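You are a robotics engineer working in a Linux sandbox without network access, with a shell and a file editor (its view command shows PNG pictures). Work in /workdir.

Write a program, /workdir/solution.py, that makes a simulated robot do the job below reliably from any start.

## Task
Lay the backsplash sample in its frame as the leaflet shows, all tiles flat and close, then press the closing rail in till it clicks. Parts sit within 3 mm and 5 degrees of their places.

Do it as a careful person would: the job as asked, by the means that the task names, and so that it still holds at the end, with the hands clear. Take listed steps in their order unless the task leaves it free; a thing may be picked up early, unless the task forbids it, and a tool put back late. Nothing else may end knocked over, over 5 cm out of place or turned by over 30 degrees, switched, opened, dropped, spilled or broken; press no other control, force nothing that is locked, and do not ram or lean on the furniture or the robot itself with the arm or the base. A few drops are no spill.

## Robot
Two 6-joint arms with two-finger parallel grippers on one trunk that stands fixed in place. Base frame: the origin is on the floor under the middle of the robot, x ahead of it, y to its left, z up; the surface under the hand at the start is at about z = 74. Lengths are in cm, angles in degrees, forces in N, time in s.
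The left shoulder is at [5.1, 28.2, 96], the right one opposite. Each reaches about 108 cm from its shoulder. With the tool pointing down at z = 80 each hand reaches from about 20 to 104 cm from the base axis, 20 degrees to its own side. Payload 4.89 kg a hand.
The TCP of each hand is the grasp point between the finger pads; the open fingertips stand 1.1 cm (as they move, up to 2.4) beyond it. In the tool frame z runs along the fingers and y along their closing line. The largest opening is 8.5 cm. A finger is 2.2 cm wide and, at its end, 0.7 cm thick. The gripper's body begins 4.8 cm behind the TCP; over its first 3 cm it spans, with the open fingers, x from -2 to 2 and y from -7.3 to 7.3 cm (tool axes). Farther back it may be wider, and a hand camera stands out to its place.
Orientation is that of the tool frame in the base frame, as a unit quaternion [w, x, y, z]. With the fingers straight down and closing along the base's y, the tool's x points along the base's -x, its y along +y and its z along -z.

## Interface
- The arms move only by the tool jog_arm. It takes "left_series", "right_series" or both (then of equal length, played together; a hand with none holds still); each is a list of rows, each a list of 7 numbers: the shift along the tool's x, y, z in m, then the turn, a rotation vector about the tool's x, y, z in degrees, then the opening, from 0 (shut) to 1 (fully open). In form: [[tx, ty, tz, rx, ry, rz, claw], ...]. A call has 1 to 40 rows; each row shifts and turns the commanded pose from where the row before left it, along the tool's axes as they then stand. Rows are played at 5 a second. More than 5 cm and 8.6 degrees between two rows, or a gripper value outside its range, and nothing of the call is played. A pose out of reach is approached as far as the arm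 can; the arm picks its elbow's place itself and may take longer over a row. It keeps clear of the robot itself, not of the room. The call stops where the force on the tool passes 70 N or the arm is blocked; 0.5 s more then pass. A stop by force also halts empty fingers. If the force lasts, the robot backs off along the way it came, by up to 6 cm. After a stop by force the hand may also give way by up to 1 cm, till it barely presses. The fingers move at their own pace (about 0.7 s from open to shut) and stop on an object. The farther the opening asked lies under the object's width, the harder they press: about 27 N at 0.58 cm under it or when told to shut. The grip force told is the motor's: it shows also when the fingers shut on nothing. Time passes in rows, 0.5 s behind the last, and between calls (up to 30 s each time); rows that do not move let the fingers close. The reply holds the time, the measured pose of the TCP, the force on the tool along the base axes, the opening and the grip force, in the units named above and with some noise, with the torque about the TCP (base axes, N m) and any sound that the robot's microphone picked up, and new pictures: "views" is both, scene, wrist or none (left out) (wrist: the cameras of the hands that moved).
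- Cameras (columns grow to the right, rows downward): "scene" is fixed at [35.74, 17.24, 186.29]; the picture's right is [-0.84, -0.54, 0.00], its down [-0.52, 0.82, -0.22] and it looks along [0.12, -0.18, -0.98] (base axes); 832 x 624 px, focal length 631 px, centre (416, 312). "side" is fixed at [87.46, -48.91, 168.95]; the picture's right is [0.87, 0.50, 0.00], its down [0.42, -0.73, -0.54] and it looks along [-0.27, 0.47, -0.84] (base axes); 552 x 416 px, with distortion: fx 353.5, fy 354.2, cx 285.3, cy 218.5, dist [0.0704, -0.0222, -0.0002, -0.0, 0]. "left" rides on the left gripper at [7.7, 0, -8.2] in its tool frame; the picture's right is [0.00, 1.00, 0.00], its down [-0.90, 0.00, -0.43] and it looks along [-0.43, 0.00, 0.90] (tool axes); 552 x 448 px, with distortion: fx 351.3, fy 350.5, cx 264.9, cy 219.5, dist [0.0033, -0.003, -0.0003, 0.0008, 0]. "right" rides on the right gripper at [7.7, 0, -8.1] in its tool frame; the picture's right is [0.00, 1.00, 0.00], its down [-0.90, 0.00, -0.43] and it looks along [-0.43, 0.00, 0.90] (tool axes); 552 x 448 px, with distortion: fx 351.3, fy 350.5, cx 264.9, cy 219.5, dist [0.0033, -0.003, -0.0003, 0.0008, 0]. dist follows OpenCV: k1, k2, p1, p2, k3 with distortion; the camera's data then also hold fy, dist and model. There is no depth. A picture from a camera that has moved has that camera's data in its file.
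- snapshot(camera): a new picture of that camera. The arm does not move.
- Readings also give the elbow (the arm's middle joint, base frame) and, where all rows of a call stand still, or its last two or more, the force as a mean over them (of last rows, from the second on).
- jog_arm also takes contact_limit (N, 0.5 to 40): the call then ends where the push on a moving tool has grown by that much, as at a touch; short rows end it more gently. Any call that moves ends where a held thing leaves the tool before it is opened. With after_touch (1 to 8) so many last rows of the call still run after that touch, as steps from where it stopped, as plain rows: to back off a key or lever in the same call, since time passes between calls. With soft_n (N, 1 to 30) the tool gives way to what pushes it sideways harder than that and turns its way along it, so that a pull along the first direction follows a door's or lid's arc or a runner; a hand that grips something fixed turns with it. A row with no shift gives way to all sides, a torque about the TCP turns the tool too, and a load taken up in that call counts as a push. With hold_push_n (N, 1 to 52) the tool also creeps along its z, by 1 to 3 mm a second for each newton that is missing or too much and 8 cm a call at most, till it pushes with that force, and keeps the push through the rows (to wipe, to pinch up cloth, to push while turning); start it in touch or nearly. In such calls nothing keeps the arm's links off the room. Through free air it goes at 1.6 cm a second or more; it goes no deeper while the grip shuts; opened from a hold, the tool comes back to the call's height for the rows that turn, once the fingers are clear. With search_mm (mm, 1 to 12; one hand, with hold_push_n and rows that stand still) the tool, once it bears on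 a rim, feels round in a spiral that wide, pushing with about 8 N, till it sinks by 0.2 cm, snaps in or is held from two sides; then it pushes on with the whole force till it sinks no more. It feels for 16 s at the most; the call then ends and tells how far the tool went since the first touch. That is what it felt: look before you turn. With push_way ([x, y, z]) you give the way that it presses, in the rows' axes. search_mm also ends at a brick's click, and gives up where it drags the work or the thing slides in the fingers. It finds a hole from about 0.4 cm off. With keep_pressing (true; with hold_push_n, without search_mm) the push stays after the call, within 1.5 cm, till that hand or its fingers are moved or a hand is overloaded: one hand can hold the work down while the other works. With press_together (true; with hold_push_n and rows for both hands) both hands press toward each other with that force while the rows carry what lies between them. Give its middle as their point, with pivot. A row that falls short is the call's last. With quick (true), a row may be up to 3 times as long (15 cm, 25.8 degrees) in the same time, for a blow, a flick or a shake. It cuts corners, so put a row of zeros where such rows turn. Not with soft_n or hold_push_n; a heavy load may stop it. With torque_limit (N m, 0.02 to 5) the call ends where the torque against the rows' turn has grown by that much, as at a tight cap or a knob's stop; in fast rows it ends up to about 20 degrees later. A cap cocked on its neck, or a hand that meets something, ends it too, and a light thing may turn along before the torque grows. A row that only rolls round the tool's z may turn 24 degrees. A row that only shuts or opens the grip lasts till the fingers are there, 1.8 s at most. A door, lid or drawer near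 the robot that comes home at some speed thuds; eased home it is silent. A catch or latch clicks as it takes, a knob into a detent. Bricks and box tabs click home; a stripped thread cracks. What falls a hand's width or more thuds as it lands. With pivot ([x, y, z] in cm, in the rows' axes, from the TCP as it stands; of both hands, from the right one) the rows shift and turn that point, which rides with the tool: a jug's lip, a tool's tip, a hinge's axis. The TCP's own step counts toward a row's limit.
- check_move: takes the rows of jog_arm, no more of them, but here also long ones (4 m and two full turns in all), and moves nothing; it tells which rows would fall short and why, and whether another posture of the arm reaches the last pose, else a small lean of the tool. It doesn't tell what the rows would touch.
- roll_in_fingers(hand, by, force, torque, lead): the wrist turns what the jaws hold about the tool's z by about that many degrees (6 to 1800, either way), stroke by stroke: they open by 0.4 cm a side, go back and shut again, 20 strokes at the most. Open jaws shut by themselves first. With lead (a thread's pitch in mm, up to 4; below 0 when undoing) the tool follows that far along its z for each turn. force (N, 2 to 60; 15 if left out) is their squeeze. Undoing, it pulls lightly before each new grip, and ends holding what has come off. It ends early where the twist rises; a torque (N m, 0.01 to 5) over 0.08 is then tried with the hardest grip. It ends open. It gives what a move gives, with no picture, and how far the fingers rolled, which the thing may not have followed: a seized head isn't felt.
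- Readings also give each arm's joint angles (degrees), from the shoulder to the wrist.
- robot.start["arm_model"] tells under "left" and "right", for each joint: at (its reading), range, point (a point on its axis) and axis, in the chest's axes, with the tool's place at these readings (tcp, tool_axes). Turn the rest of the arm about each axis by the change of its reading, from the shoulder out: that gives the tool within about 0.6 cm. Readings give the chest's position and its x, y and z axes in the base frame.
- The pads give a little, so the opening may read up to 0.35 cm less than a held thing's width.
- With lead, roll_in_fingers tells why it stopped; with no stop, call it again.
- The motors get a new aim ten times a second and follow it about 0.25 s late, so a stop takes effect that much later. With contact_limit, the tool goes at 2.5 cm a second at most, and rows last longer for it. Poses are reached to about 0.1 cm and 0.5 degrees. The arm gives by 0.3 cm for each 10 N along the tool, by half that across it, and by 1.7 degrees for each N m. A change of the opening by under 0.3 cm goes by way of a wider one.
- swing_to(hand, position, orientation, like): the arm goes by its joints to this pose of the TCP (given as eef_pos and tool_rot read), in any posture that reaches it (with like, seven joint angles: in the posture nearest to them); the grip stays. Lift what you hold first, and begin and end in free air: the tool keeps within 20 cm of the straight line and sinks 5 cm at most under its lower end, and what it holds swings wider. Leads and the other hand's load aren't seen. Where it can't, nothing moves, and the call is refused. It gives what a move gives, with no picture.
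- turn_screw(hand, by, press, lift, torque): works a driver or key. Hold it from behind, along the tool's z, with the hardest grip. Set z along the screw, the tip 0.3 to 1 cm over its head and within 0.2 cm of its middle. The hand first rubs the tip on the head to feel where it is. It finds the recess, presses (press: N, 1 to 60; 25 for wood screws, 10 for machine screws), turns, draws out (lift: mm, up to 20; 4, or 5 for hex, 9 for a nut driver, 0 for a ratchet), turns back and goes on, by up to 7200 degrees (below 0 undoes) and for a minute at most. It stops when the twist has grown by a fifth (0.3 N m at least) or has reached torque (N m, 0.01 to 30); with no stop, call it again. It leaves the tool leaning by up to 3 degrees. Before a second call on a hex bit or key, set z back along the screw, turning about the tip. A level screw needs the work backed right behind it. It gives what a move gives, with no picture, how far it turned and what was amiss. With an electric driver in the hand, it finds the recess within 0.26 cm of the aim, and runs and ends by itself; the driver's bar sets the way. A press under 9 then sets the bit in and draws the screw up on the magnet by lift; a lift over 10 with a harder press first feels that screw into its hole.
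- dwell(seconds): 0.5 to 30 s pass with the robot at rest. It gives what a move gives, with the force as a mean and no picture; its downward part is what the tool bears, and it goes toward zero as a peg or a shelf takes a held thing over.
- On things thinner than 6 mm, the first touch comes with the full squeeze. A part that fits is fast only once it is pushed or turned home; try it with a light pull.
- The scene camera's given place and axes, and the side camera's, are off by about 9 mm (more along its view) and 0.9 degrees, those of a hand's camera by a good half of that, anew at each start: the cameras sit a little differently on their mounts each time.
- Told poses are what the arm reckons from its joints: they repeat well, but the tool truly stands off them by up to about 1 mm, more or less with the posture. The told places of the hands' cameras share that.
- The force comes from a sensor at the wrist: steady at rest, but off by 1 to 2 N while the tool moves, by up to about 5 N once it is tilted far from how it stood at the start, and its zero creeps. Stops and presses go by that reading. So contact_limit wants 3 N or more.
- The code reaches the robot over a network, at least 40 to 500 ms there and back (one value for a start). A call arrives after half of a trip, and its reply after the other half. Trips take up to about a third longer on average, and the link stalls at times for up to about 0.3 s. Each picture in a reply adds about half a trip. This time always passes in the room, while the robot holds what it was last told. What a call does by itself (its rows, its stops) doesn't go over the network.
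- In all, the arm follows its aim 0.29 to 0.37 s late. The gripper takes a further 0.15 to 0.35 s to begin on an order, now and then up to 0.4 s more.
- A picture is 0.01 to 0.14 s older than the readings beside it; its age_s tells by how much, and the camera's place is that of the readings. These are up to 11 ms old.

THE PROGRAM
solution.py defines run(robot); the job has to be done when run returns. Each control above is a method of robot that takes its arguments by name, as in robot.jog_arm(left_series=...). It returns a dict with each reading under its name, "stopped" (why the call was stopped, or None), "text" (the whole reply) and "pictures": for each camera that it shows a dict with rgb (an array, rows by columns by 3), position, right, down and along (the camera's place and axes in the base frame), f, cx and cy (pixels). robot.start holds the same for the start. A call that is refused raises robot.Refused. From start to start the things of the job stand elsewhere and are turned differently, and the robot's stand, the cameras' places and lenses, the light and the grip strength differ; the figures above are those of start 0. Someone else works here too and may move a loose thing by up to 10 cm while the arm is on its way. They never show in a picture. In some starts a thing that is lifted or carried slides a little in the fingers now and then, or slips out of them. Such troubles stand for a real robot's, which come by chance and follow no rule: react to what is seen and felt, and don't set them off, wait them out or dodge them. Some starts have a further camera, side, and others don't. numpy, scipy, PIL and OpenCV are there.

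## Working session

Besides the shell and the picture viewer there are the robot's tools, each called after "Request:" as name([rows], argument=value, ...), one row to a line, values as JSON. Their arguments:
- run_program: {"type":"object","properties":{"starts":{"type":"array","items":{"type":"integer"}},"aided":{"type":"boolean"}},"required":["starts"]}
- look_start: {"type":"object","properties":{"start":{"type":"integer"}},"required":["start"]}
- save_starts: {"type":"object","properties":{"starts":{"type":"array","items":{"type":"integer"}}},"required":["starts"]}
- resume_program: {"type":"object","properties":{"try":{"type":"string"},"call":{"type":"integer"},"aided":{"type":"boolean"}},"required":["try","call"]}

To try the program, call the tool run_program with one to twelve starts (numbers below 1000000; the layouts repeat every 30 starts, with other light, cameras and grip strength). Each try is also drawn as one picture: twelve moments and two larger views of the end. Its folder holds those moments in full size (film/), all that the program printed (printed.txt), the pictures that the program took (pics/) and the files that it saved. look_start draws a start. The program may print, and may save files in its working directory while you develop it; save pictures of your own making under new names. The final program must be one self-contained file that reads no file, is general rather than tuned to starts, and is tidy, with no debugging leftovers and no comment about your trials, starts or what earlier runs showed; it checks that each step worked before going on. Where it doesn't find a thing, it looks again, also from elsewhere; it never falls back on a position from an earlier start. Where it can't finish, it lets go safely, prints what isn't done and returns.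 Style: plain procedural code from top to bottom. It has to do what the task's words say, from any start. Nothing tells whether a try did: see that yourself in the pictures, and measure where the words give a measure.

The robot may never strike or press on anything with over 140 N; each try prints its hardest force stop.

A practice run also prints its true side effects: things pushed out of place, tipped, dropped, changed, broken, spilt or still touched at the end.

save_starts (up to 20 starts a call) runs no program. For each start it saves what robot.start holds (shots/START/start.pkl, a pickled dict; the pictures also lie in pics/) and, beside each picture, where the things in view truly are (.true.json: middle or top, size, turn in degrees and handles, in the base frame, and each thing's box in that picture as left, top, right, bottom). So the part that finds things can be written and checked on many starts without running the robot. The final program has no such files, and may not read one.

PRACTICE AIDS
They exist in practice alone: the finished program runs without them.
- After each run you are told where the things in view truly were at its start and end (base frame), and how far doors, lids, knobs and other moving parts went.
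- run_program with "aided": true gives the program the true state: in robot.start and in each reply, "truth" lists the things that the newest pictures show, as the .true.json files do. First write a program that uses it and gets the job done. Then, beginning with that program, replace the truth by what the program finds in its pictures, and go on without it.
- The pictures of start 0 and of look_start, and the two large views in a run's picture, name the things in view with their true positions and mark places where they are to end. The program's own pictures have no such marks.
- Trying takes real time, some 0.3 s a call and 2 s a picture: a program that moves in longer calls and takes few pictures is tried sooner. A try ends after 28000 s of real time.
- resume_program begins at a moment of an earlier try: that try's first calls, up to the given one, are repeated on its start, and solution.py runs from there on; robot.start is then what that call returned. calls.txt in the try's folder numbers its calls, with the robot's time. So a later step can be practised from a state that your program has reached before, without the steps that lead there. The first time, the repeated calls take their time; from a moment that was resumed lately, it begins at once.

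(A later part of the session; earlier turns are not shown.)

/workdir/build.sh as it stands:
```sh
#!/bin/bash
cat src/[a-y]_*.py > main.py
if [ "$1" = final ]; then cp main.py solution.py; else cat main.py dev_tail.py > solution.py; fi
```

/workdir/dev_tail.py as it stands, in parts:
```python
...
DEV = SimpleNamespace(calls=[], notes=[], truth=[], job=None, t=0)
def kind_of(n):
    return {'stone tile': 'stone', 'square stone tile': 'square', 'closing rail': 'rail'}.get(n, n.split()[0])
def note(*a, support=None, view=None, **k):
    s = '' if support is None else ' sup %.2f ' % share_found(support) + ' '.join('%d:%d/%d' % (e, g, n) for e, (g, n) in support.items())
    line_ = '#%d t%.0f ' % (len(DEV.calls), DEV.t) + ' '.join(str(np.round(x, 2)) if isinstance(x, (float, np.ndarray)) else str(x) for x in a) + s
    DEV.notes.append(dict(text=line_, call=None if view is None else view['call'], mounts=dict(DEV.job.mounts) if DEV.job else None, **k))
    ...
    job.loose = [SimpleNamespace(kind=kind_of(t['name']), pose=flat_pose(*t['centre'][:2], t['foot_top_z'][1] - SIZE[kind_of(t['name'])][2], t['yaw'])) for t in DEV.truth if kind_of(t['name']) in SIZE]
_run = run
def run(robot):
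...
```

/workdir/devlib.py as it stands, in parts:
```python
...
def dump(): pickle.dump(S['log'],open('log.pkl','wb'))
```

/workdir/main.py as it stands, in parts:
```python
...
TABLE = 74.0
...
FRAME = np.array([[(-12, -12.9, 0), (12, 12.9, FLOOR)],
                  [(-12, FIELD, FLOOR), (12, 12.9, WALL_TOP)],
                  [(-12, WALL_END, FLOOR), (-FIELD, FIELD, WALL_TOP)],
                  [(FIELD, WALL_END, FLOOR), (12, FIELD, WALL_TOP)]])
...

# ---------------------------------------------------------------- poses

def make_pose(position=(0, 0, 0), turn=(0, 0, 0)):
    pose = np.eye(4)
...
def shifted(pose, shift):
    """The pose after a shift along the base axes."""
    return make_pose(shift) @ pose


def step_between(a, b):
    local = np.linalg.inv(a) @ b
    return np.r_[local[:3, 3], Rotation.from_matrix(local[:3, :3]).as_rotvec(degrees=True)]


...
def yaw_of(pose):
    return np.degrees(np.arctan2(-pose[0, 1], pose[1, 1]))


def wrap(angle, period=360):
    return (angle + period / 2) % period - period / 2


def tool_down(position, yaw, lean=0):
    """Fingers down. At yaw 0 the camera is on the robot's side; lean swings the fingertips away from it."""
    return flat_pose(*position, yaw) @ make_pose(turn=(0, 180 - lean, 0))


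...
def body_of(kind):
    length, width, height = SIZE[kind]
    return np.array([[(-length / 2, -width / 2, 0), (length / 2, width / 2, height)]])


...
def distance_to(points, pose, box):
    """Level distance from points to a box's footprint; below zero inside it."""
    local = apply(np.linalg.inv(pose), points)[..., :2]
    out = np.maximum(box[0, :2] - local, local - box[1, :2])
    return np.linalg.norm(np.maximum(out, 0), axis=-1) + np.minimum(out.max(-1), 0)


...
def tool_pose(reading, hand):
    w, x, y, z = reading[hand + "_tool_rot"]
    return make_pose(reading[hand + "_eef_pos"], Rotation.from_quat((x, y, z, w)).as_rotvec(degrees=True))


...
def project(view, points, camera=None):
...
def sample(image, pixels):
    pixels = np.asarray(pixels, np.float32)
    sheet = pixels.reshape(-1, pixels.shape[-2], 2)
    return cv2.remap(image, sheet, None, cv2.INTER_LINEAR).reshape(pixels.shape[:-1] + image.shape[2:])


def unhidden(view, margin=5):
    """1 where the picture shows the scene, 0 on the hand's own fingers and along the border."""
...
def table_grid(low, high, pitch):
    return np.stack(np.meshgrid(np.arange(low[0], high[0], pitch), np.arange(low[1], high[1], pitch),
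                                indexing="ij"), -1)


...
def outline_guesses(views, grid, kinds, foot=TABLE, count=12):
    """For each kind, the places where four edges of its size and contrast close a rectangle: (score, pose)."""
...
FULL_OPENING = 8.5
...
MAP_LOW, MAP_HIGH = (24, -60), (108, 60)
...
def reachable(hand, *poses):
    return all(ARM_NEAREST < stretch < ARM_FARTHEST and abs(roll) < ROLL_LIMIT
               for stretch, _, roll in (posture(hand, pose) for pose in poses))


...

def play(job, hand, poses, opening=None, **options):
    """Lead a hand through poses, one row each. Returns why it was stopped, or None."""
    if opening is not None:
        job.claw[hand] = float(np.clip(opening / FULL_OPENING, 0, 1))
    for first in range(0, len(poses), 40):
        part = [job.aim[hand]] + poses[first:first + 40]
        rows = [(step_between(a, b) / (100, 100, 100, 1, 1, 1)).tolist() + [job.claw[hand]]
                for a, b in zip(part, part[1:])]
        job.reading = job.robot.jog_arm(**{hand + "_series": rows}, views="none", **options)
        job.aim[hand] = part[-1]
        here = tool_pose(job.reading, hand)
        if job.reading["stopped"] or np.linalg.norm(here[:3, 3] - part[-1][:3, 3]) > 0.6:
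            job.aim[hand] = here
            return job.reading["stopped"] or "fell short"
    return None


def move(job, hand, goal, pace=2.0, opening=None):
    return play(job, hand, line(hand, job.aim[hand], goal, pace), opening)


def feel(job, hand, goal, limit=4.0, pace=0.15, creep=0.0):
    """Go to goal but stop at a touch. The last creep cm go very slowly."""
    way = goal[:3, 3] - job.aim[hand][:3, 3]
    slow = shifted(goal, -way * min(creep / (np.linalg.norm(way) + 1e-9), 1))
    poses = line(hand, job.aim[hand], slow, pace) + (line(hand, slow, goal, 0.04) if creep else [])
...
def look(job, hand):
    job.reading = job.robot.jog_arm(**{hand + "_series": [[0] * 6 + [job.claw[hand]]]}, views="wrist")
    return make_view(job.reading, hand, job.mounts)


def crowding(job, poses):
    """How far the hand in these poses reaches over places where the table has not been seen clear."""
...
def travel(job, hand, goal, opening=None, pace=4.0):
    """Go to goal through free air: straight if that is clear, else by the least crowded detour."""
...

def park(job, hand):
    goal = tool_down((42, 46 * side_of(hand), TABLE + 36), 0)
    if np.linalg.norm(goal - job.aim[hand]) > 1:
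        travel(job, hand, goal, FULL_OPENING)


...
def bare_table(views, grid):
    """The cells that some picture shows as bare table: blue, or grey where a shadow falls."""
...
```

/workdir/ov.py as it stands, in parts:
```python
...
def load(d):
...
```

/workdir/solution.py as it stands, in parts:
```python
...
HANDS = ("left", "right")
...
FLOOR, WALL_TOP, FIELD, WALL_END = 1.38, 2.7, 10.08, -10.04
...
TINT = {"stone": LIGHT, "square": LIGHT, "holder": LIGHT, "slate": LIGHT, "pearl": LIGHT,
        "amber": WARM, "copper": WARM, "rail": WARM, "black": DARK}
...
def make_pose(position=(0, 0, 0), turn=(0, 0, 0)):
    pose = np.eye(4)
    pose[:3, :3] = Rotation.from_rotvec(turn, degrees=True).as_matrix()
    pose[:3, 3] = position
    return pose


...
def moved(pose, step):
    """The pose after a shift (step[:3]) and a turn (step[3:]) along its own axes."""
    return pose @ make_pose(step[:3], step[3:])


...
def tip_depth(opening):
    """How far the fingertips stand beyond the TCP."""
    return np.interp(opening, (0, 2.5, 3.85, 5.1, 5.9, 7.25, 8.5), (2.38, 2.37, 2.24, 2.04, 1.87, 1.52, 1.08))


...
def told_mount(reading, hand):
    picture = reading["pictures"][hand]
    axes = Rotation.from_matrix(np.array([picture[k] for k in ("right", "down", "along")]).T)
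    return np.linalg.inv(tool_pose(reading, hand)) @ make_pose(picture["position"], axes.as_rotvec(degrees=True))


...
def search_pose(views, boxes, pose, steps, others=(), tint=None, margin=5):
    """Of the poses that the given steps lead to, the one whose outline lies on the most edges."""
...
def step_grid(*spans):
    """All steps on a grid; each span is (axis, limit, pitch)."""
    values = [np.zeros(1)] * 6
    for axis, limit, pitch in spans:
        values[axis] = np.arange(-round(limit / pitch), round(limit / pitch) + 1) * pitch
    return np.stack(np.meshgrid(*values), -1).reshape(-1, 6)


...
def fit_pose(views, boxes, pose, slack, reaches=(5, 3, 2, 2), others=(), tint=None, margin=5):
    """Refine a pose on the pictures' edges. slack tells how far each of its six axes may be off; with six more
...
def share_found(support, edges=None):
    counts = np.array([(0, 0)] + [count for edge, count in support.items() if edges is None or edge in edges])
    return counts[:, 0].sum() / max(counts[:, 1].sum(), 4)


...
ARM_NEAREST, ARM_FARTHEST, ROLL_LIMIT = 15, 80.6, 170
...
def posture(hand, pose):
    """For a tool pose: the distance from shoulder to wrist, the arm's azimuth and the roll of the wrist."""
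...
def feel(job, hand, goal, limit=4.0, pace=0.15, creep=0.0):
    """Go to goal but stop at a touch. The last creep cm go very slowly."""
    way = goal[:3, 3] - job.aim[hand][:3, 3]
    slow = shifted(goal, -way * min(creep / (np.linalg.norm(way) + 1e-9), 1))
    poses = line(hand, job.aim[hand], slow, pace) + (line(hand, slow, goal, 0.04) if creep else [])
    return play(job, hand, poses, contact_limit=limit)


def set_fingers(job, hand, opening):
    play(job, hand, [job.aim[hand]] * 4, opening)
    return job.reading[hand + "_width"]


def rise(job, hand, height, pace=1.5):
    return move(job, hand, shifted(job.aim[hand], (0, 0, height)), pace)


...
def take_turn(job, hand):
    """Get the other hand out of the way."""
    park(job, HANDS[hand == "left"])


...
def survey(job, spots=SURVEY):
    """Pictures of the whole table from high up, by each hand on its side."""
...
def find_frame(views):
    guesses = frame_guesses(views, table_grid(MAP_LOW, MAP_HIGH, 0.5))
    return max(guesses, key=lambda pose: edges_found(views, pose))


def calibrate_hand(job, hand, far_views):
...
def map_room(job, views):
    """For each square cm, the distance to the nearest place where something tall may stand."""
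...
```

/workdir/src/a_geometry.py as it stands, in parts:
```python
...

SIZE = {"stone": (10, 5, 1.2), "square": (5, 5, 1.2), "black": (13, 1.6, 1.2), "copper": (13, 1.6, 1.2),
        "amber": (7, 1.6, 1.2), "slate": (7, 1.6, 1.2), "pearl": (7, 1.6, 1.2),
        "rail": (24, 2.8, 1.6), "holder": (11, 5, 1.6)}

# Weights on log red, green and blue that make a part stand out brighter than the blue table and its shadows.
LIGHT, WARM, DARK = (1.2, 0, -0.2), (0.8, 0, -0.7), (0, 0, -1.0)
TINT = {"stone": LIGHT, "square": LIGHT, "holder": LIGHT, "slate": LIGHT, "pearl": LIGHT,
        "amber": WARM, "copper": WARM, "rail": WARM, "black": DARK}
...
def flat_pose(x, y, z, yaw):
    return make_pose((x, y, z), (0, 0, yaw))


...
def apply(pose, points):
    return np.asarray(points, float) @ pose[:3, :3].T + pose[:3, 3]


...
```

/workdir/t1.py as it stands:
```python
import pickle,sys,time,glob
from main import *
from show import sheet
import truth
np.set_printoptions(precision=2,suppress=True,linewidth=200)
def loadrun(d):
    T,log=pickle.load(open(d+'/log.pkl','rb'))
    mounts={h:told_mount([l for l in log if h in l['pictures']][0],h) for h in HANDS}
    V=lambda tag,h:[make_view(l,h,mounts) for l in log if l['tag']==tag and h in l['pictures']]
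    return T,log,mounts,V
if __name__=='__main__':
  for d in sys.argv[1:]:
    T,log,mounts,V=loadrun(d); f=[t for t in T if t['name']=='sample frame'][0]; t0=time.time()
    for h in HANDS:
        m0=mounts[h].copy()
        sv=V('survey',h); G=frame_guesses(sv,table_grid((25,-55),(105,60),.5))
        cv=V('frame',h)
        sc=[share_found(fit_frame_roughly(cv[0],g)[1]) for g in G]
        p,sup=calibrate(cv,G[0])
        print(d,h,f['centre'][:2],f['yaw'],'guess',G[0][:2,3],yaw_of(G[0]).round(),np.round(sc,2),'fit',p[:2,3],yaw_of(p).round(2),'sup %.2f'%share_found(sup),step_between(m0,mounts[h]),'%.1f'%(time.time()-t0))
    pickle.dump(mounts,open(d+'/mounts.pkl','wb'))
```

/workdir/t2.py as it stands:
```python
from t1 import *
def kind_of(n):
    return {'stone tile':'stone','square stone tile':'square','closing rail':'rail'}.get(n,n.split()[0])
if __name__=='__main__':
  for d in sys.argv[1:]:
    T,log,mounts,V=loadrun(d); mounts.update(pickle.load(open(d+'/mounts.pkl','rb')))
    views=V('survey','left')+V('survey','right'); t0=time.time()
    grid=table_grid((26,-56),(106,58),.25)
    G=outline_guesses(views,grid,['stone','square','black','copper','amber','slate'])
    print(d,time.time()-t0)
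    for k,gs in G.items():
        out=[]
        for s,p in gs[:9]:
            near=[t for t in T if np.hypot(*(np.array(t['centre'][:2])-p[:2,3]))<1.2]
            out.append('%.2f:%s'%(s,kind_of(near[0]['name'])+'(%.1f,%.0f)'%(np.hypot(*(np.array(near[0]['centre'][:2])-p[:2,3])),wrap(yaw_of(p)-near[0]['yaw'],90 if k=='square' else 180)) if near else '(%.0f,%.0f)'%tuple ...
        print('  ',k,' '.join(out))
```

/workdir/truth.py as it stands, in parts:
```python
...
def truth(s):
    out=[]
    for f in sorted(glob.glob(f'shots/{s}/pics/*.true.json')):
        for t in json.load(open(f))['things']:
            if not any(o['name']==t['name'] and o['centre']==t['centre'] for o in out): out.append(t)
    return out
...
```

View /workdir/pics/a.png

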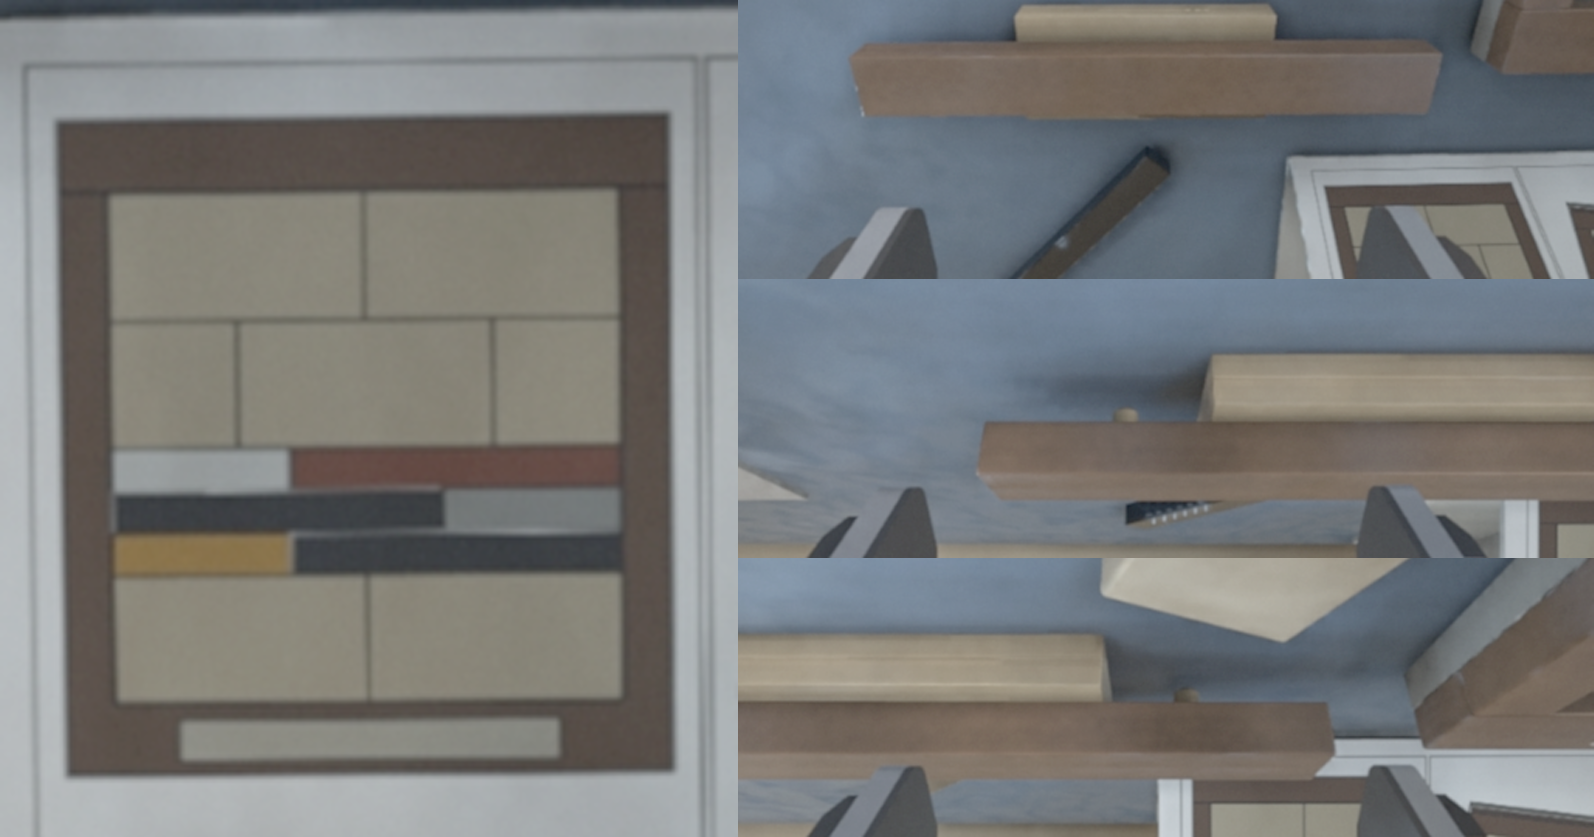

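```bash
cd /workdir
python - <<'EOF'
p='src/a_geometry.py'; s=open(p).read()
a=s.index('SIZE = {'); b=s.index('# Weights on log')
s=s[:a]+'''SIZE = {"stone": (9.96, 4.96, 1.2), "square": (4.96, 4.96, 1.2), "black": (12.96, 1.63, 1.2),
        "copper": (12.96, 1.63, 1.2), "amber": (6.96, 1.63, 1.2), "slate": (6.96, 1.63, 1.2),
        "pearl": (6.96, 1.63, 1.2), "rail": (24, 2.8, 1.5)}

'''+s[b:]
s=s.replace('"holder": LIGHT, ','')
open(p,'w').write(s)
EOF
./build.sh; cat > sv.py <<'EOF'
"""survey data loader: surveys() yields name, views, frame, truth"""
from ov import *
import t1,truth,os
from t2 import kind_of
def survey_of(d):
    if '007_' in d:
        T,log,mounts,V=t1.loadrun(d); mounts.update(pickle.load(open(d+'/mounts.pkl','rb')))
        views=V('survey','left')+V('survey','right')
    else:
        calls,notes,T,view=load(d); n=[n for n in notes if 'views' in n]
        if not n: return None
        views=[view(i,n[0]['mounts']) for i in n[0]['views']]
    s=int(d.split('start')[1])
    if not T: T=truth.truth(s%30)
    f=[t for t in T if t['name']=='sample frame'][0]
    return views,flat_pose(*f['centre'][:2],74,f['yaw']),T
def label(T,p):
    near=[t for t in T if np.hypot(*(np.array(t['centre'][:2])-p[:2,3]))<1.2]
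    return kind_of(near[0]['name']) if near else '(%.0f,%.0f)'%tuple(p[:2,3])
EOF
cat > t7.py <<'EOF'
from sv import *
def colours(views,kind,pose):
    L,W,H=SIZE[kind]
    top=apply(pose,[(x,y,H) for x in np.linspace(-L/2+.6,L/2-.6,9) for y in np.linspace(-W/2+.5,W/2-.5,3)])
    ring=apply(pose,[(x,y,0) for x in np.linspace(-L/2,L/2,8) for y in(-W/2-1.8,W/2+1.8)]+[(x,y,0) for x in(-L/2-1.8,L/2+1.8) for y in np.linspace(-W/2,W/2,3)])
    out=[]
    for v in views:
        m=unhidden(v); a,b=project(v,top),project(v,ring); sa,sb=sample(m,a)>.99,sample(m,b)>.99
        if sa.mean()>.7 and sb.mean()>.5:
            A,B=sample(v['log'],a)[sa],sample(v['log'],b)[sb]; i,r=np.median(A,0),np.median(B,0)
            out.append(np.r_[i[0]-r[0],i[0]-i[1],i[2]-i[0],r[2]-r[0],i[2]-r[2],A[:,0].std(),np.percentile(B[:,2]-B[:,0],25)])
    return np.median(out,0) if out else np.zeros(7)
rows=[]
for d in sys.argv[1:]:
    views,F,T=survey_of(d); grid=table_grid(MAP_LOW,MAP_HIGH,.25)
    G=outline_guesses(views,grid,['stone','square','black','copper','amber','slate']); G.update(outline_guesses(views,grid,['rail'],75.3))
    for k,gs in G.items():
        for s,p in gs:
            if s>.3: rows.append((d[-7:],k,label(T,p),s,colours(views,k,p)))
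pickle.dump(rows,open('feat.pkl','wb'))
EOF
python t7.py runs/007_start{0,1,4,13,24,28} runs/012_start{6,20}; python - <<'EOF'
import pickle,numpy as np
np.set_printoptions(precision=2,suppress=True,linewidth=200)
rows=pickle.load(open('feat.pkl','rb'))
print('score dR R-G B-R ringB-R dB stdR ring25')
for k in ['stone','square','black','copper','amber','slate','rail']:
    for l in sorted({r[2] if r[2][0]!='(' else 'false' for r in rows if r[1]==k}):
        X=np.array([np.r_[r[3],r[4]] for r in rows if r[1]==k and (r[2] if r[2][0]!='(' else 'false')==l])
        print(k,'<-',l,len(X),X.min(0),X.max(0))
EOF
```

```text
score dR R-G B-R ringB-R dB stdR ring25
stone <- false 51 [ 0.3  -0.25 -0.21 -0.44 -0.34 -0.5   0.06 -0.52] [0.74 0.72 0.17 0.38 0.53 0.54 0.56 0.5 ]
stone <- rail 1 [ 0.44  0.86  0.14 -0.33  0.3   0.25  0.03  0.28] [ 0.44  0.86  0.14 -0.33  0.3   0.25  0.03  0.28]
stone <- stone 37 [ 0.51  0.52 -0.05 -0.4   0.14 -0.04  0.03  0.08] [0.92 0.75 0.15 0.02 0.54 0.3  0.38 0.53]
square <- false 78 [ 0.31  0.13 -0.09 -0.42 -0.12 -0.31  0.02 -0.36] [0.61 0.87 0.17 0.12 0.55 0.41 0.35 0.53]
square <- square 15 [ 0.78  0.56 -0.04 -0.37  0.15 -0.01  0.02  0.13] [0.92 0.86 0.15 0.02 0.54 0.42 0.12 0.52]
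square <- stone 3 [ 0.31  0.49 -0.01 -0.28  0.13  0.07  0.03 -0.24] [ 0.39  0.77  0.09 -0.08  0.37  0.35  0.15  0.02]
black <- black 16 [ 0.53 -0.85 -0.07 -0.08  0.24 -1.23  0.02  0.24] [ 0.83 -0.57  0.05  0.17  0.51 -0.9   0.18  0.51]
black <- copper 8 [ 0.41  0.1   0.37 -0.8   0.34 -1.03  0.05  0.33] [ 0.7   0.25  0.49 -0.57  0.5  -0.7   0.28  0.46]
black <- false 72 [ 0.3  -0.78 -0.2  -0.88 -0.37 -1.2   0.   -0.49] [0.62 0.42 0.32 0.38 0.53 0.04 0.48 0.42]
copper <- black 1 [ 0.32 -0.63  0.05 -0.05  0.46 -1.12  0.04  0.43] [ 0.32 -0.63  0.05 -0.05  0.46 -1.12  0.04  0.43]
copper <- copper 8 [ 0.69  0.13  0.4  -0.85  0.35 -1.05  0.04  0.34] [ 0.79  0.26  0.53 -0.59  0.51 -0.71  0.08  0.46]
copper <- false 7 [ 0.3  -0.   -0.13 -0.71  0.29 -0.56  0.07 -0.16] [ 0.5   0.6   0.23 -0.11  0.52  0.03  0.39  0.45]
amber <- amber 8 [ 0.69  0.53  0.17 -1.13  0.29 -0.91  0.02  0.24] [ 0.89  0.66  0.31 -0.79  0.53 -0.56  0.12  0.5 ]
amber <- copper 7 [ 0.31  0.16  0.39 -0.8   0.17 -0.96  0.09  0.26] [ 0.35  0.32  0.5  -0.59  0.43 -0.63  0.24  0.43]
amber <- false 16 [ 0.36  0.13  0.35 -0.85  0.26 -1.    0.04  0.31] [ 0.41  0.32  0.54 -0.5   0.48 -0.64  0.14  0.45]
amber <- pearl 8 [ 0.32  0.75 -0.14  0.01  0.28  0.41  0.02  0.13] [0.46 0.96 0.   0.22 0.49 0.69 0.07 0.43]
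amber <- slate 7 [ 0.31  0.39 -0.11  0.05  0.36  0.07  0.03  0.3 ] [ 0.4   0.5  -0.01  0.22  0.51  0.19  0.05  0.47]
slate <- amber 7 [ 0.87  0.53  0.17 -1.13  0.29 -0.91  0.02  0.24] [ 0.92  0.66  0.31 -0.79  0.53 -0.56  0.07  0.5 ]
slate <- false 72 [ 0.35  0.02 -0.11 -0.98 -0.31 -1.02  0.02 -0.5 ] [0.67 1.   0.5  0.19 0.52 1.01 0.47 0.46]
slate <- pearl 8 [ 0.79  0.75 -0.14  0.01  0.28  0.41  0.02  0.13] [0.93 0.96 0.   0.22 0.49 0.69 0.12 0.43]
slate <- slate 8 [ 0.54  0.08 -0.16  0.05  0.36 -0.07  0.03  0.26] [ 0.71  0.5  -0.02  0.27  0.5   0.19  0.1   0.47]
slate <- square 1 [ 0.36  0.78 -0.04  0.02  0.5   0.3   0.08  0.29] [ 0.36  0.78 -0.04  0.02  0.5   0.3   0.08  0.29]
rail <- false 5 [ 0.32  0.18  0.07 -0.23  0.23 -0.24  0.15 -0.1 ] [ 0.37  0.42  0.13 -0.1   0.33  0.01  0.22  0.14]
rail <- rail 8 [ 0.34  0.21  0.11 -0.36  0.23 -0.46  0.06  0.19] [ 0.53  0.3   0.22 -0.19  0.42 -0.24  0.13  0.38]
```

```bash
cd /workdir && python - <<'EOF'
p='src/c_arms.py'; s=open(p).read()
a=s.index('def play('); b=s.index('def move(')
s=s[:a]+'''def play(job, hand, poses, opening=None, **options):
    """Lead a hand through poses, one row each. Returns why it was stopped, or None."""
    if opening is not None:
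        job.claw[hand] = float(np.clip(opening / FULL_OPENING, 0, 1))
    for first in range(0, len(poses), 40):
        part = [job.aim[hand]] + poses[first:first + 40]
        rows = [(step_between(a, b) / (100, 100, 100, 1, 1, 1)).tolist() + [job.claw[hand]]
                for a, b in zip(part, part[1:])]
        job.reading = job.robot.jog_arm(**{hand + "_series": rows}, views="none", **options)
        stopped, here, way = job.reading["stopped"], where(job, hand), (part[-1] - part[0])[:3, 3]
        job.aim[hand] = part[-1]
        if stopped and "row's line" in stopped:
            job.aim[hand] = shifted(part[-1], way * ((here - part[-1])[:3, 3] @ way) / max(way @ way, 1e-9))
        elif stopped or np.linalg.norm((here - part[-1])[:3, 3]) > 0.6:
            job.aim[hand], stopped = here, stopped or "fell short"
        if stopped:
            return stopped
    return None


def where(job, hand):
    return tool_pose(job.reading, hand)


'''+s[b:]
s=s.replace('''def park(job, hand):''','''def look_at(job, hand, point, distance, swing=0):
    """A picture with point in its clear part, from about that far, the hand turned by swing if it can."""
    options = []
    for turn in range(-180, 180, 45):
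        for lean in (0, 15, -15, 30):
            tool = tool_down((0, 0, 0), yaw_of(job.aim[hand]) + turn, lean)
            tool = shifted(tool, point - apply(tool, (7.7 - 0.25 * distance, 0, distance - 8.2)))
            if reachable(hand, tool):
                options.append((crowding(job, [tool]) + abs(lean) + abs(wrap(turn - swing)) / 3, tool))
    if options:
        travel(job, hand, min(options, key=lambda option: option[0])[1], None if job.held else FULL_OPENING)
    return look(job, hand)


def park(job, hand):''')
open(p,'w').write(s)

p='src/d_finding.py'; s=open(p).read()
s+='''def colour_of(views, kind, pose):
    """A part's red brightness over its surroundings, its hue (red - green, blue - red), and how blotchy it is."""
    length, width, height = SIZE[kind]
    along, across = np.linspace(-1, 1, 9), np.linspace(-1, 1, 3)
    top = apply(pose, [(x * (length / 2 - 0.6), y * (width / 2 - 0.5), height) for x in along for y in across])
    found = []
    for view in views:
        mask, inside, around = unhidden(view), project(view, top), project(view, ring_round(kind, pose))
        inside, around = (pixels[sample(mask, pixels) > 0.99] for pixels in (inside, around))
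        if len(inside) > 15 and len(around) > 8:
            colours = sample(view["log"], inside)
            red, green, blue = np.median(colours, 0)
            found.append((red - np.median(sample(view["log"], around)[:, 0]), red - green, blue - red,
                          colours[:, 0].std()))
    return np.median(found, 0) if found else np.full(4, 9.0)


def ring_round(kind, pose):
    x, y = SIZE[kind][0] / 2, SIZE[kind][1] / 2
    return apply(pose, [(a * x, b * (y + 1.8), 0) for a in np.linspace(-1, 1, 8) for b in (-1, 1)]
                 + [(a * (x + 1.8), b * y, 0) for a in (-1, 1) for b in (-1, 0, 1)])


def colour_misfit(kind, colour):
    off = np.abs(colour - (*COLOUR[kind], 0)) - (0.12, 0.07, 0.15, 0.12)
    return np.maximum(off, 0) @ (0.7, 2.0, 1.2, 1.0)


def find_parts(job, views, wanted):
    """Where the wanted kinds of parts lie on the table, as far as the pictures show them."""
    grid = table_grid(MAP_LOW, MAP_HIGH, 0.25)
    bare = bare_table(views, table_grid(MAP_LOW, MAP_HIGH, 1.0)).astype("f")
    guesses = {}
    for kinds, foot in ((set(wanted) - {"rail"}, TABLE), (set(wanted) & {"rail"}, TABLE + RAIL_FOOT)):
        if kinds:
            guesses.update(outline_guesses(views, grid, sorted(kinds), foot))
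    rated = []
    for kind in guesses:
        for score, pose in guesses[kind]:
            colour = colour_of(views, kind, pose)
            around = ndimage.map_coordinates(bare, (ring_round(kind, pose)[:, :2] - MAP_LOW).T, order=0).mean()
            score = score / CLEAREST[kind] - colour_misfit(kind, colour) - 0.8 * max(0.7 - around, 0)
            rated.append(SimpleNamespace(kind=kind, pose=pose, score=score, brightness=colour[0]))
    parts = []
    for part in sorted(rated, key=lambda part: -part.score):
        spine = apply(part.pose, [(x * SIZE[part.kind][0], 0, 0) for x in (-0.3, 0, 0.3)])
        taken = [(FRAME[0], job.frame)] + [(body_of(other.kind)[0], other.pose) for other in parts]
        missing = wanted.count(part.kind) > sum(other.kind == part.kind for other in parts)
        if missing and part.score > 0.5 and all(distance_to(spine, pose, box).min() > 0.3 for box, pose in taken):
            parts.append(part)
    greys = sorted((part for part in parts if part.kind in ("slate", "pearl")), key=lambda part: part.brightness)
    if len(greys) == 2:
        greys[0].kind, greys[1].kind = "slate", "pearl"
    note("parts", *["%s(%.0f,%.0f)%.2f" % (p.kind, *p.pose[:2, 3], p.score) for p in parts], rated=rated, parts=parts, views=[v.get('call') for v in views], frame=job.frame)
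    return parts


'''
open(p,'w').write(s)

p='src/a_geometry.py'; s=open(p).read()
s=s.replace('''

# ---------------------------------------------------------------- poses''','''
# Each kind's log red over the table's, log red - green and log blue - red; and the edge score of a clear find.
COLOUR = {"stone": (0.66, 0.05, -0.2), "square": (0.7, 0.05, -0.2), "black": (-0.7, 0, 0.05),
          "copper": (0.2, 0.46, -0.72), "amber": (0.6, 0.24, -0.96), "slate": (0.4, -0.08, 0.15),
          "pearl": (0.86, -0.07, 0.12), "rail": (0.26, 0.16, -0.28)}
CLEAREST = {"stone": 0.9, "square": 0.9, "black": 0.7, "copper": 0.75, "amber": 0.85, "slate": 0.7, "pearl": 0.85,
            "rail": 0.5}
RAIL_FOOT = 1.5


# ---------------------------------------------------------------- poses''')
open(p,'w').write(s)
EOF
./build.sh; cat > t8.py <<'EOF'
from sv import *
import main,time
ALL=['stone']*5+['square']*2+['black']*2+['copper','amber','slate','pearl','rail']
N={}
main.note=lambda *a,**k:N.update(k)
for d in sys.argv[1:]:
    r=survey_of(d)
    if r is None: continue
    views,F,T=r; job=SimpleNamespace(frame=F); t0=time.time()
    parts=find_parts(job,views,ALL)
    bad=[(p.kind,label(T,p.pose),round(p.score,2)) for p in parts if label(T,p.pose)!=p.kind]
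    miss=[(kind_of(t['name']),t['centre'][:2]) for t in T if kind_of(t['name']) in SIZE and not any(np.hypot(*(p.pose[:2,3]-t['centre'][:2]))<1.2 for p in parts)]
    false=sorted([(round(float(p.score),2),p.kind,label(T,p.pose)) for p in N['rated'] if not any(distance_to(p.pose[:3,3],q.pose,body_of(q.kind)[0])<.3 for q in parts) and distance_to(p.pose[:3,3],F,FRAME[0])>0])[::-1][:2]
    w=min(parts,key=lambda p:p.score)
    print(d[5:],len(parts),'weakest',w.kind,'%.2f'%w.score,'bad',bad,'miss',miss,'false',false,'%.0fs'%(time.time()-t0))
EOF
python t8.py runs/007_start{0,1,4,13,24,28} runs/012_start{6,20}
```

```text
007_start0 14 weakest black 0.76 bad [] miss [] false [(0.39, 'slate', '(83,21)'), (0.36, 'pearl', '(86,24)')] 15s
007_start1 14 weakest slate 0.65 bad [] miss [] false [(0.36, 'stone', '(86,-21)'), (0.21, 'stone', '(88,14)')] 14s
007_start4 12 weakest stone 0.60 bad [('stone', '(70,48)', np.float64(0.73)), ('stone', '(101,43)', np.float64(0.68))] miss [('stone', [57.6, 16.5]), ('square', [47.2, 41.0]), ('stone', [69.1, 48.9]), ('stone', [99.5, 46.4])] false [(0.48, 'stone', '(58,15)'), (0.35, 'square', 'stone')] 12s
007_start13 14 weakest black 0.84 bad [] miss [('square', [57.1, -58.3])] false [(0.38, 'pearl', '(89,-26)'), (0.3, 'pearl', '(92,-28)')] 13s
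007_start24 13 weakest rail 0.75 bad [] miss [('stone', [39.7, 26.7])] false [(0.38, 'black', '(54,27)'), (0.33, 'slate', '(84,12)')] 13s
007_start28 14 weakest slate 0.57 bad [] miss [('rail', [82.6, -22.8])] false [(0.42, 'square', '(83,-26)'), (0.4, 'stone', 'rail')] 13s
012_start6 14 weakest rail 0.77 bad [] miss [] false [(0.43, 'pearl', '(83,23)'), (0.39, 'black', '(42,13)')] 13s
012_start20 14 weakest rail 0.74 bad [] miss [] false [(0.43, 'black', '(56,19)'), (0.15, 'pearl', '(80,-19)')] 13s
```

```bash
cd /workdir && cat > src/e_tiles.py <<'EOF'
# ---------------------------------------------------------------- picking up

TIP_GAP = 0.2
LOOK_HEIGHT = 7.0
CARRY = WALL_TOP + 2.3


def obstacles(job, but=None):
    """The frame and all known parts, as (boxes, pose)."""
    return ([(FRAME, job.frame)] + [(body_of(part.kind), job.frame @ part.pose) for part in job.laid]
            + [(body_of(part.kind), part.pose) for part in job.loose if part is not but])


def finger_room(things, tool, opening):
    """The least level distance from the fingers to things that stand as high as their tips."""
    tip = tip_depth(opening)
    points = apply(tool, [(x, side * (opening / 2 + out), tip - up) for x in (-1.1, 0, 1.1) for side in (-1, 1)
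                          for out, up in ((0, 0), (0.7, 0), (1.3, 0.8))])
    gaps = [np.where(apply(np.linalg.inv(pose), points)[:, 2] < box[1, 2], distance_to(points, pose, box), 9).min()
            for boxes, pose in things for box in boxes]
    return min(gaps)


def grip_on(kind, turn=0, along=0, lean=0):
    """The tool's pose in a part's axes when it grips the part across its width."""
    _, width, top = SIZE[kind]
    tip = top - (0.8 if kind == "rail" else 1.0)
    height = tip + tip_depth(width) * np.cos(np.radians(lean)) + 1.1 * abs(np.sin(np.radians(lean)))
    back = (height - top + 0.5) * np.tan(np.radians(lean))
    return flat_pose(0, 0, 0, turn) @ tool_down((along - back, 0, height), 0, lean)


def choose_grip(job, part, target):
    """The best hand, grip and opening for a part that is to go to target, or None."""
    length, width, _ = SIZE[part.kind]
    things = obstacles(job, part)
    delivers = {hand: posture(hand, tool_down(target[:3, 3] + (0, 0, 6), 0))[0] < ARM_FARTHEST for hand in HANDS}
    options = []
    for turn in range(0, 360, 90 if length == width else 180):
        for lean in (0, 12, -12, 24, -24):
            for along in (0, 0.2 * length, -0.2 * length):
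                grip = grip_on(part.kind, turn, along, lean)
                tool = part.pose @ grip
                hands = [hand for hand in HANDS if reachable(hand, tool, moved(tool, (0, 0, -LOOK_HEIGHT, 0, 0, 0)))]
                gap = next((gap for gap in (2.0, 1.2, 0.6) if finger_room(things, tool, width + gap) > gap / 6), 0)
                for hand in hands if gap else ():
                    stretch, _, roll = posture(hand, tool)
                    cost = (crowding(job, [tool]) + 4 * abs(lean) + 15 * abs(along) - 20 * gap + abs(roll) / 20
                            + stretch / 2 - 60 * delivers[hand])
                    options.append((cost, hand, grip, width + gap))
    return min(options, key=lambda option: option[0])[1:] if options else None


def refit_part(job, view, part):
    """The part's pose in a close picture, or None if it is not where it was."""
    body, others = body_of(part.kind), obstacles(job, part)
    steps = step_grid((0, 1.0, 0.1), (1, 1.0, 0.1), (5, 8, 1))
    pose = search_pose([view], body, part.pose, steps, others, TINT[part.kind])
    pose, support = fit_pose([view], body, pose, (0.5, 0.5, 0, 0, 0, 3), others=others, tint=TINT[part.kind])
    note("refit", part.kind, step_between(part.pose, pose)[[0, 1, 5]], colour_of([view], part.kind, pose), support=support, view=view, fits=[(body, pose)])
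    return pose if share_found(support) > 0.45 else None


def holds(job, hand, kind):
    return -0.3 < job.reading[hand + "_width"] - SIZE[kind][1] < 0.2


def pick_up(job, part, target):
    """Grip a loose part and lift it. False if it was not there or the grip failed."""
    choice = choose_grip(job, part, target)
    if choice is None:
        return False
    hand, grip, opening = choice
    take_turn(job, hand)
    back = (5, 0, -19, 0, 0, 0) if part.kind == "rail" else (0, 0, -LOOK_HEIGHT, 0, 0, 0)
    if travel(job, hand, moved(part.pose @ grip, back), opening):
        return False
    pose = refit_part(job, look(job, hand), part)
    if pose is None:
        return False
    part.pose = pose
    move(job, hand, moved(pose @ grip, (0, 0, -2.0, 0, 0, 0)))
    if not feel(job, hand, pose @ grip, 5.0, 0.3):
        set_fingers(job, hand, 0)
        note("gripped", part.kind, job.reading[hand + "_width"], job.reading[hand + "_grip_force"], step_between(pose @ grip, where(job, hand)))
        if holds(job, hand, part.kind):
            error = step_between(pose @ grip, where(job, hand)) * (1, 0, 1, 0, 1, 0)
            job.held = SimpleNamespace(kind=part.kind, hand=hand, pose=np.linalg.inv(moved(grip, error)))
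            job.loose = [other for other in job.loose if other is not part]
            rise(job, hand, max(TABLE + CARRY - pose[2, 3], 2), 1.0)
            return True
        set_fingers(job, hand, opening)
    move(job, hand, moved(job.aim[hand], (0, 0, -LOOK_HEIGHT, 0, 0, 0)))
    return False


def held_pose(job):
    return where(job, job.held.hand) @ job.held.pose


def let_go(job, gap=0.55):
    hand = job.held.hand
    set_fingers(job, hand, SIZE[job.held.kind][1] + gap)
    job.held = None
    rise(job, hand, 2.0, 0.7)


# ---------------------------------------------------------------- laying tiles

# The leaflet's rows from the label on, each from left to right.
PATTERN = (("stone", "stone"), ("black", "amber"), ("slate", "black"), ("copper", "pearl"),
           ("square", "stone", "square"), ("stone", "stone"))
JOINT = 0.035
BEHIND = 1.8


def places():
    """Each tile in laying order: its kind, its pose in the frame, and whether it closes its row."""
    result, v = [], FIELD
    for row in PATTERN:
        u, width = -FIELD, SIZE[row[0]][1]
        v -= JOINT + width
        for index, kind in enumerate(row):
            length, last = SIZE[kind][0], index == len(row) - 1
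            middle = FIELD - length / 2 if last else u + length / 2
            result.append(SimpleNamespace(kind=kind, pose=flat_pose(middle, v + width / 2, FLOOR, 0), last=last))
            u += length
    return result


def refit_frame(job, view, others):
    """Follow the frame in a picture. False if it is not where it was."""
    pose = search_pose([view], FRAME, job.frame, step_grid((0, 0.5, 0.05), (1, 0.5, 0.05), (5, 1.5, 0.5)), others)
    pose, support = fit_pose([view], FRAME, pose, (0.1, 0.1, 0, 0, 0, 0.5), (4, 3, 2), others)
    note("frame", step_between(job.frame, pose)[[0, 1, 5]], support=support, view=view, fits=[(FRAME, pose)], others=others, before=job.frame)
    if share_found(support) > 0.5:
        job.frame = pose
    return share_found(support) > 0.5


def refit_held(job, view):
    """Measure how the part sits in the fingers."""
    held, body = job.held, body_of(job.held.kind)
    pose = view["tool"] @ held.pose
    pose, support = fit_pose([view], body, pose, (0.1, 0.02, 0.05, 0.1, 0.5, 0.2), (4, 3, 2))
    note("held", held.kind, step_between(view["tool"] @ held.pose, pose), true_step(held.kind, view["tool"] @ held.pose), support=support, view=view, fits=[(body, view["tool"] @ held.pose)])
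    return True


def set_in(job, place):
    """Put the held tile on the frame's floor, a finger's room behind its place and against the side it abuts.
    The tile that closes a wide row dips one end first and is levelled once that end touches the wall."""
    held, hand = job.held, job.held.hand
    length, width, _ = SIZE[held.kind]
    side = 1 if place.last else -1
    tight = place.last and width > BEHIND
    dip, height = (np.degrees(0.65 / length), WALL_TOP - FLOOR - 0.45) if tight else (0, 0.45)

    def tool_at(gap, height, dip, turn):
        end = shifted(place.pose, (side * (length / 2 - gap), -BEHIND, height)) @ make_pose(turn=(0, side * dip, 0))
        return job.frame @ end @ flat_pose(-side * length / 2, 0, 0, turn) @ np.linalg.inv(held.pose)

    def facing(turn):
        return tool_at(0, 0, 0, turn)[:3, 0] @ job.frame[:3, 0] * side

    turns = [turn for turn in range(0, 360, 90 if length == width else 180)
             if abs(facing(turn)) > 0.7 and reachable(hand, tool_at(0.5, CARRY - FLOOR, dip, turn))]
    if not turns:
        return None
    turn = max(turns, key=facing)
    for attempt in range(3):
        travel(job, hand, tool_at(0.5, CARRY - FLOOR, 0, turn), pace=3.0)
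        view = look(job, hand)
        if not holds(job, hand, held.kind) or not refit_held(job, view):
            return None
        if not refit_frame(job, view, obstacles(job)[1:] + [(body_of(held.kind), held_pose(job))]):
            return None
        move(job, hand, tool_at(0.5, WALL_TOP - FLOOR + 0.7, dip, turn), 0.7)
        if feel(job, hand, tool_at(0.5, height, dip, turn), 4.0, 0.2):
            note("early", step_between(tool_at(0, 0, 0, turn) @ held.pose, held_pose(job)))
            rise(job, hand, 2.0)
            continue
        touched = feel(job, hand, tool_at(-0.25, height, dip, turn), 3.5, 0.06)
        gap = 0.02 + side * (tool_at(0, height, dip, turn) - job.aim[hand])[:3, 3] @ job.frame[:3, 0]
        note("nudged", gap, bool(touched), job.reading[hand + "_wrist_force"])
        stopped = tight and feel(job, hand, tool_at(gap, height - 0.1, 0, turn), 5.0, 0.06)
        if not stopped:
            feel(job, hand, tool_at(gap, -0.3, 0, turn), 4.0, 0.12)
        lying = np.linalg.inv(job.frame) @ held_pose(job)
        note("landed", lying[:3, 3] - place.pose[:3, 3], bool(stopped), bool(job.reading["stopped"]), job.reading[hand + "_wrist_force"])
        if lying[2, 3] < FLOOR + 0.3:
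            let_go(job)
            return flat_pose(*lying[:2, 3], FLOOR, 0)
        rise(job, hand, 2.0)
    return None


def push_home(job, hand, place, lying):
    """Push a tile from behind, with the edges of both fingers, up to the row before it."""
    length, width, _ = SIZE[place.kind]
    opening = min(length - 3.8, 7.0)

    def tool_at(v, height, turn):
        return job.frame @ tool_down((lying[0, 3], v - width / 2 - 1.1, FLOOR + height + tip_depth(opening)), turn)

    start, end = lying[1, 3] - 0.5, place.pose[1, 3]
    turns = [turn for turn in (90, -90) if reachable(hand, tool_at(start, 2.2, turn), tool_at(end, 0, turn))]
    if not turns:
        return False
    turn = min(turns, key=lambda turn: crowding(job, [tool_at(start, 0, turn), tool_at(end, 0, turn)]) - turn / 90)
    move(job, hand, tool_at(start, 2.2, turn), opening=opening)
    if not feel(job, hand, tool_at(start, 0.3, turn), 5.0, 0.3):
        for _ in range(3):
            short = (tool_at(end, 0.3, turn) - where(job, hand))[:3, 3] @ job.frame[:3, 1]
            note("push", short, bool(job.reading["stopped"]), job.reading[hand + "_wrist_force"])
            if short < 0.04 or feel(job, hand, shifted(job.aim[hand], short * job.frame[:3, 1]), 9.0, 0.2):
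                break
        note("pushed", step_between(tool_at(end, 0.3, turn), where(job, hand)), bool(job.reading["stopped"]), job.reading[hand + "_wrist_force"])
        move(job, hand, shifted(job.aim[hand], -0.4 * job.frame[:3, 1]))
    rise(job, hand, 3.0)
    return True


def check_tile(job, hand, place):
    view = look_at(job, hand, apply(job.frame, place.pose[:3, 3] * (0.5, 0.6, 1)), 28)
    body = body_of(place.kind)
    refit_frame(job, view, obstacles(job)[1:] + [(body, job.frame @ place.pose)])
    pose, support = fit_pose([view], body, job.frame @ place.pose, (0.2, 0.2, 0, 0, 0, 2), (4, 3, 2), obstacles(job))
    note("check", place.kind, step_between(job.frame @ place.pose, pose)[[0, 1, 5]], true_step(place.kind, job.frame @ place.pose), support=support, view=view, fits=[(body, pose)], place=place, laid=list(job.laid), frame=job.frame)
    return True


def lay_tile(job, place):
    for attempt in range(4):
        target = job.frame @ place.pose
        parts = [part for part in job.loose if part.kind == place.kind]
        if parts and pick_up(job, min(parts, key=lambda part: np.linalg.norm((part.pose - target)[:2, 3])), target):
            hand = job.held.hand
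            lying = set_in(job, place)
            if lying is not None:
                push_home(job, hand, place, lying)
                check_tile(job, hand, place)
                job.laid.append(place)
                return True
            if holds(job, hand, place.kind):
                return False
            note("dropped", place.kind, where(job, hand)[:3, 3], job.reading["stopped"])
            job.held = None
        take_stock(job, survey(job))
    return False


def take_stock(job, views):
    wanted = [place.kind for place in places()[len(job.laid):]] + ["rail"]
    job.loose = find_parts(job, views, wanted)
    map_room(job, views)


EOF
cat > src/f_rail.py <<'EOF'
# ---------------------------------------------------------------- the closing rail

RAIL_PLACE = flat_pose(0, -11.5, FLOOR, 0)


def fit_rail(job):
    parts = [part for part in job.loose if part.kind == "rail"]
    if not parts or not pick_up(job, parts[0], job.frame @ RAIL_PLACE):
        return False
    held, hand = job.held, job.held.hand
    rise(job, hand, 1.0)

    def tool_at(height, turn):
        return job.frame @ shifted(RAIL_PLACE, (0, 0, height)) @ flat_pose(0, 0, 0, turn) @ np.linalg.inv(held.pose)

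    turn = min((0, 180), key=lambda turn: abs(posture(hand, tool_at(4, turn))[2]))
    travel(job, hand, tool_at(4.5, turn), pace=3.0)
    view = look(job, hand)
    refit_held(job, view)
    refit_frame(job, view, obstacles(job)[1:] + [(body_of("rail"), held_pose(job))])
    move(job, hand, tool_at(2.0, turn), 0.7)
    feel(job, hand, tool_at(0.3, turn), 5.0, 0.1)
    note("rail landed", step_between(tool_at(0, turn) @ held.pose, held_pose(job)), job.reading["stopped"])
    look(job, hand)
    return True


EOF
cat > src/g_run.py <<'EOF'
# ---------------------------------------------------------------- the job

def run(robot):
    start = robot.start
    job = SimpleNamespace(robot=robot, reading=start, frame=None, room=None, held=None, loose=[], laid=[],
                          aim={hand: tool_pose(start, hand) for hand in HANDS},
                          claw={hand: 1.0 for hand in HANDS},
                          mounts={hand: told_mount(start, hand) for hand in HANDS})
    for hand in HANDS:
        rise(job, hand, TABLE + 36 - job.aim[hand][2, 3], 4.0)
    views = survey(job)
    job.frame = find_frame(views)
    for hand in HANDS[::-1]:
        calibrate_hand(job, hand, views)
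    take_stock(job, views)
    for place in places():
        if not lay_tile(job, place):
            print("Not done:", place.kind)
            return
    fit_rail(job)
EOF
python - <<'EOF'
p='dev_tail.py'; s=open(p).read()
a=s.index('def find_parts('); b=s.index('_run = run')
s=s[:a]+'''def true_step(kind, pose):
    T = [t for t in DEV.calls[-1].get('truth', []) if kind_of(t['name']) == kind]
    if not T: return ''
    c = apply(pose, (0, 0, SIZE[kind][2] / 2)); t = min(T, key=lambda t: np.linalg.norm(c - t['centre']))
    return 'true%s y%.1f tilt%s' % (np.round((t['centre'] - c) @ pose[:3, :3], 2), wrap(t['yaw'] - yaw_of(pose), 90), t['tilt'])
'''+s[b:]
s=s.replace("'closing rail': 'rail'}.get(n, n.split()[0])","'closing rail': 'rail'}.get(n, n.split()[0] if 'strip' in n else n)")
open(p,'w').write(s)
p='t2.py'; s=open(p).read()
s=s.replace(".get(n,n.split()[0])",".get(n,n.split()[0] if 'strip' in n else n)")
open(p,'w').write(s)
EOF
./build.sh; python -m pyflakes solution.py 2>&1 | head; python -c "import solution"
```

```text
python3.13: No module named pyflakes
```

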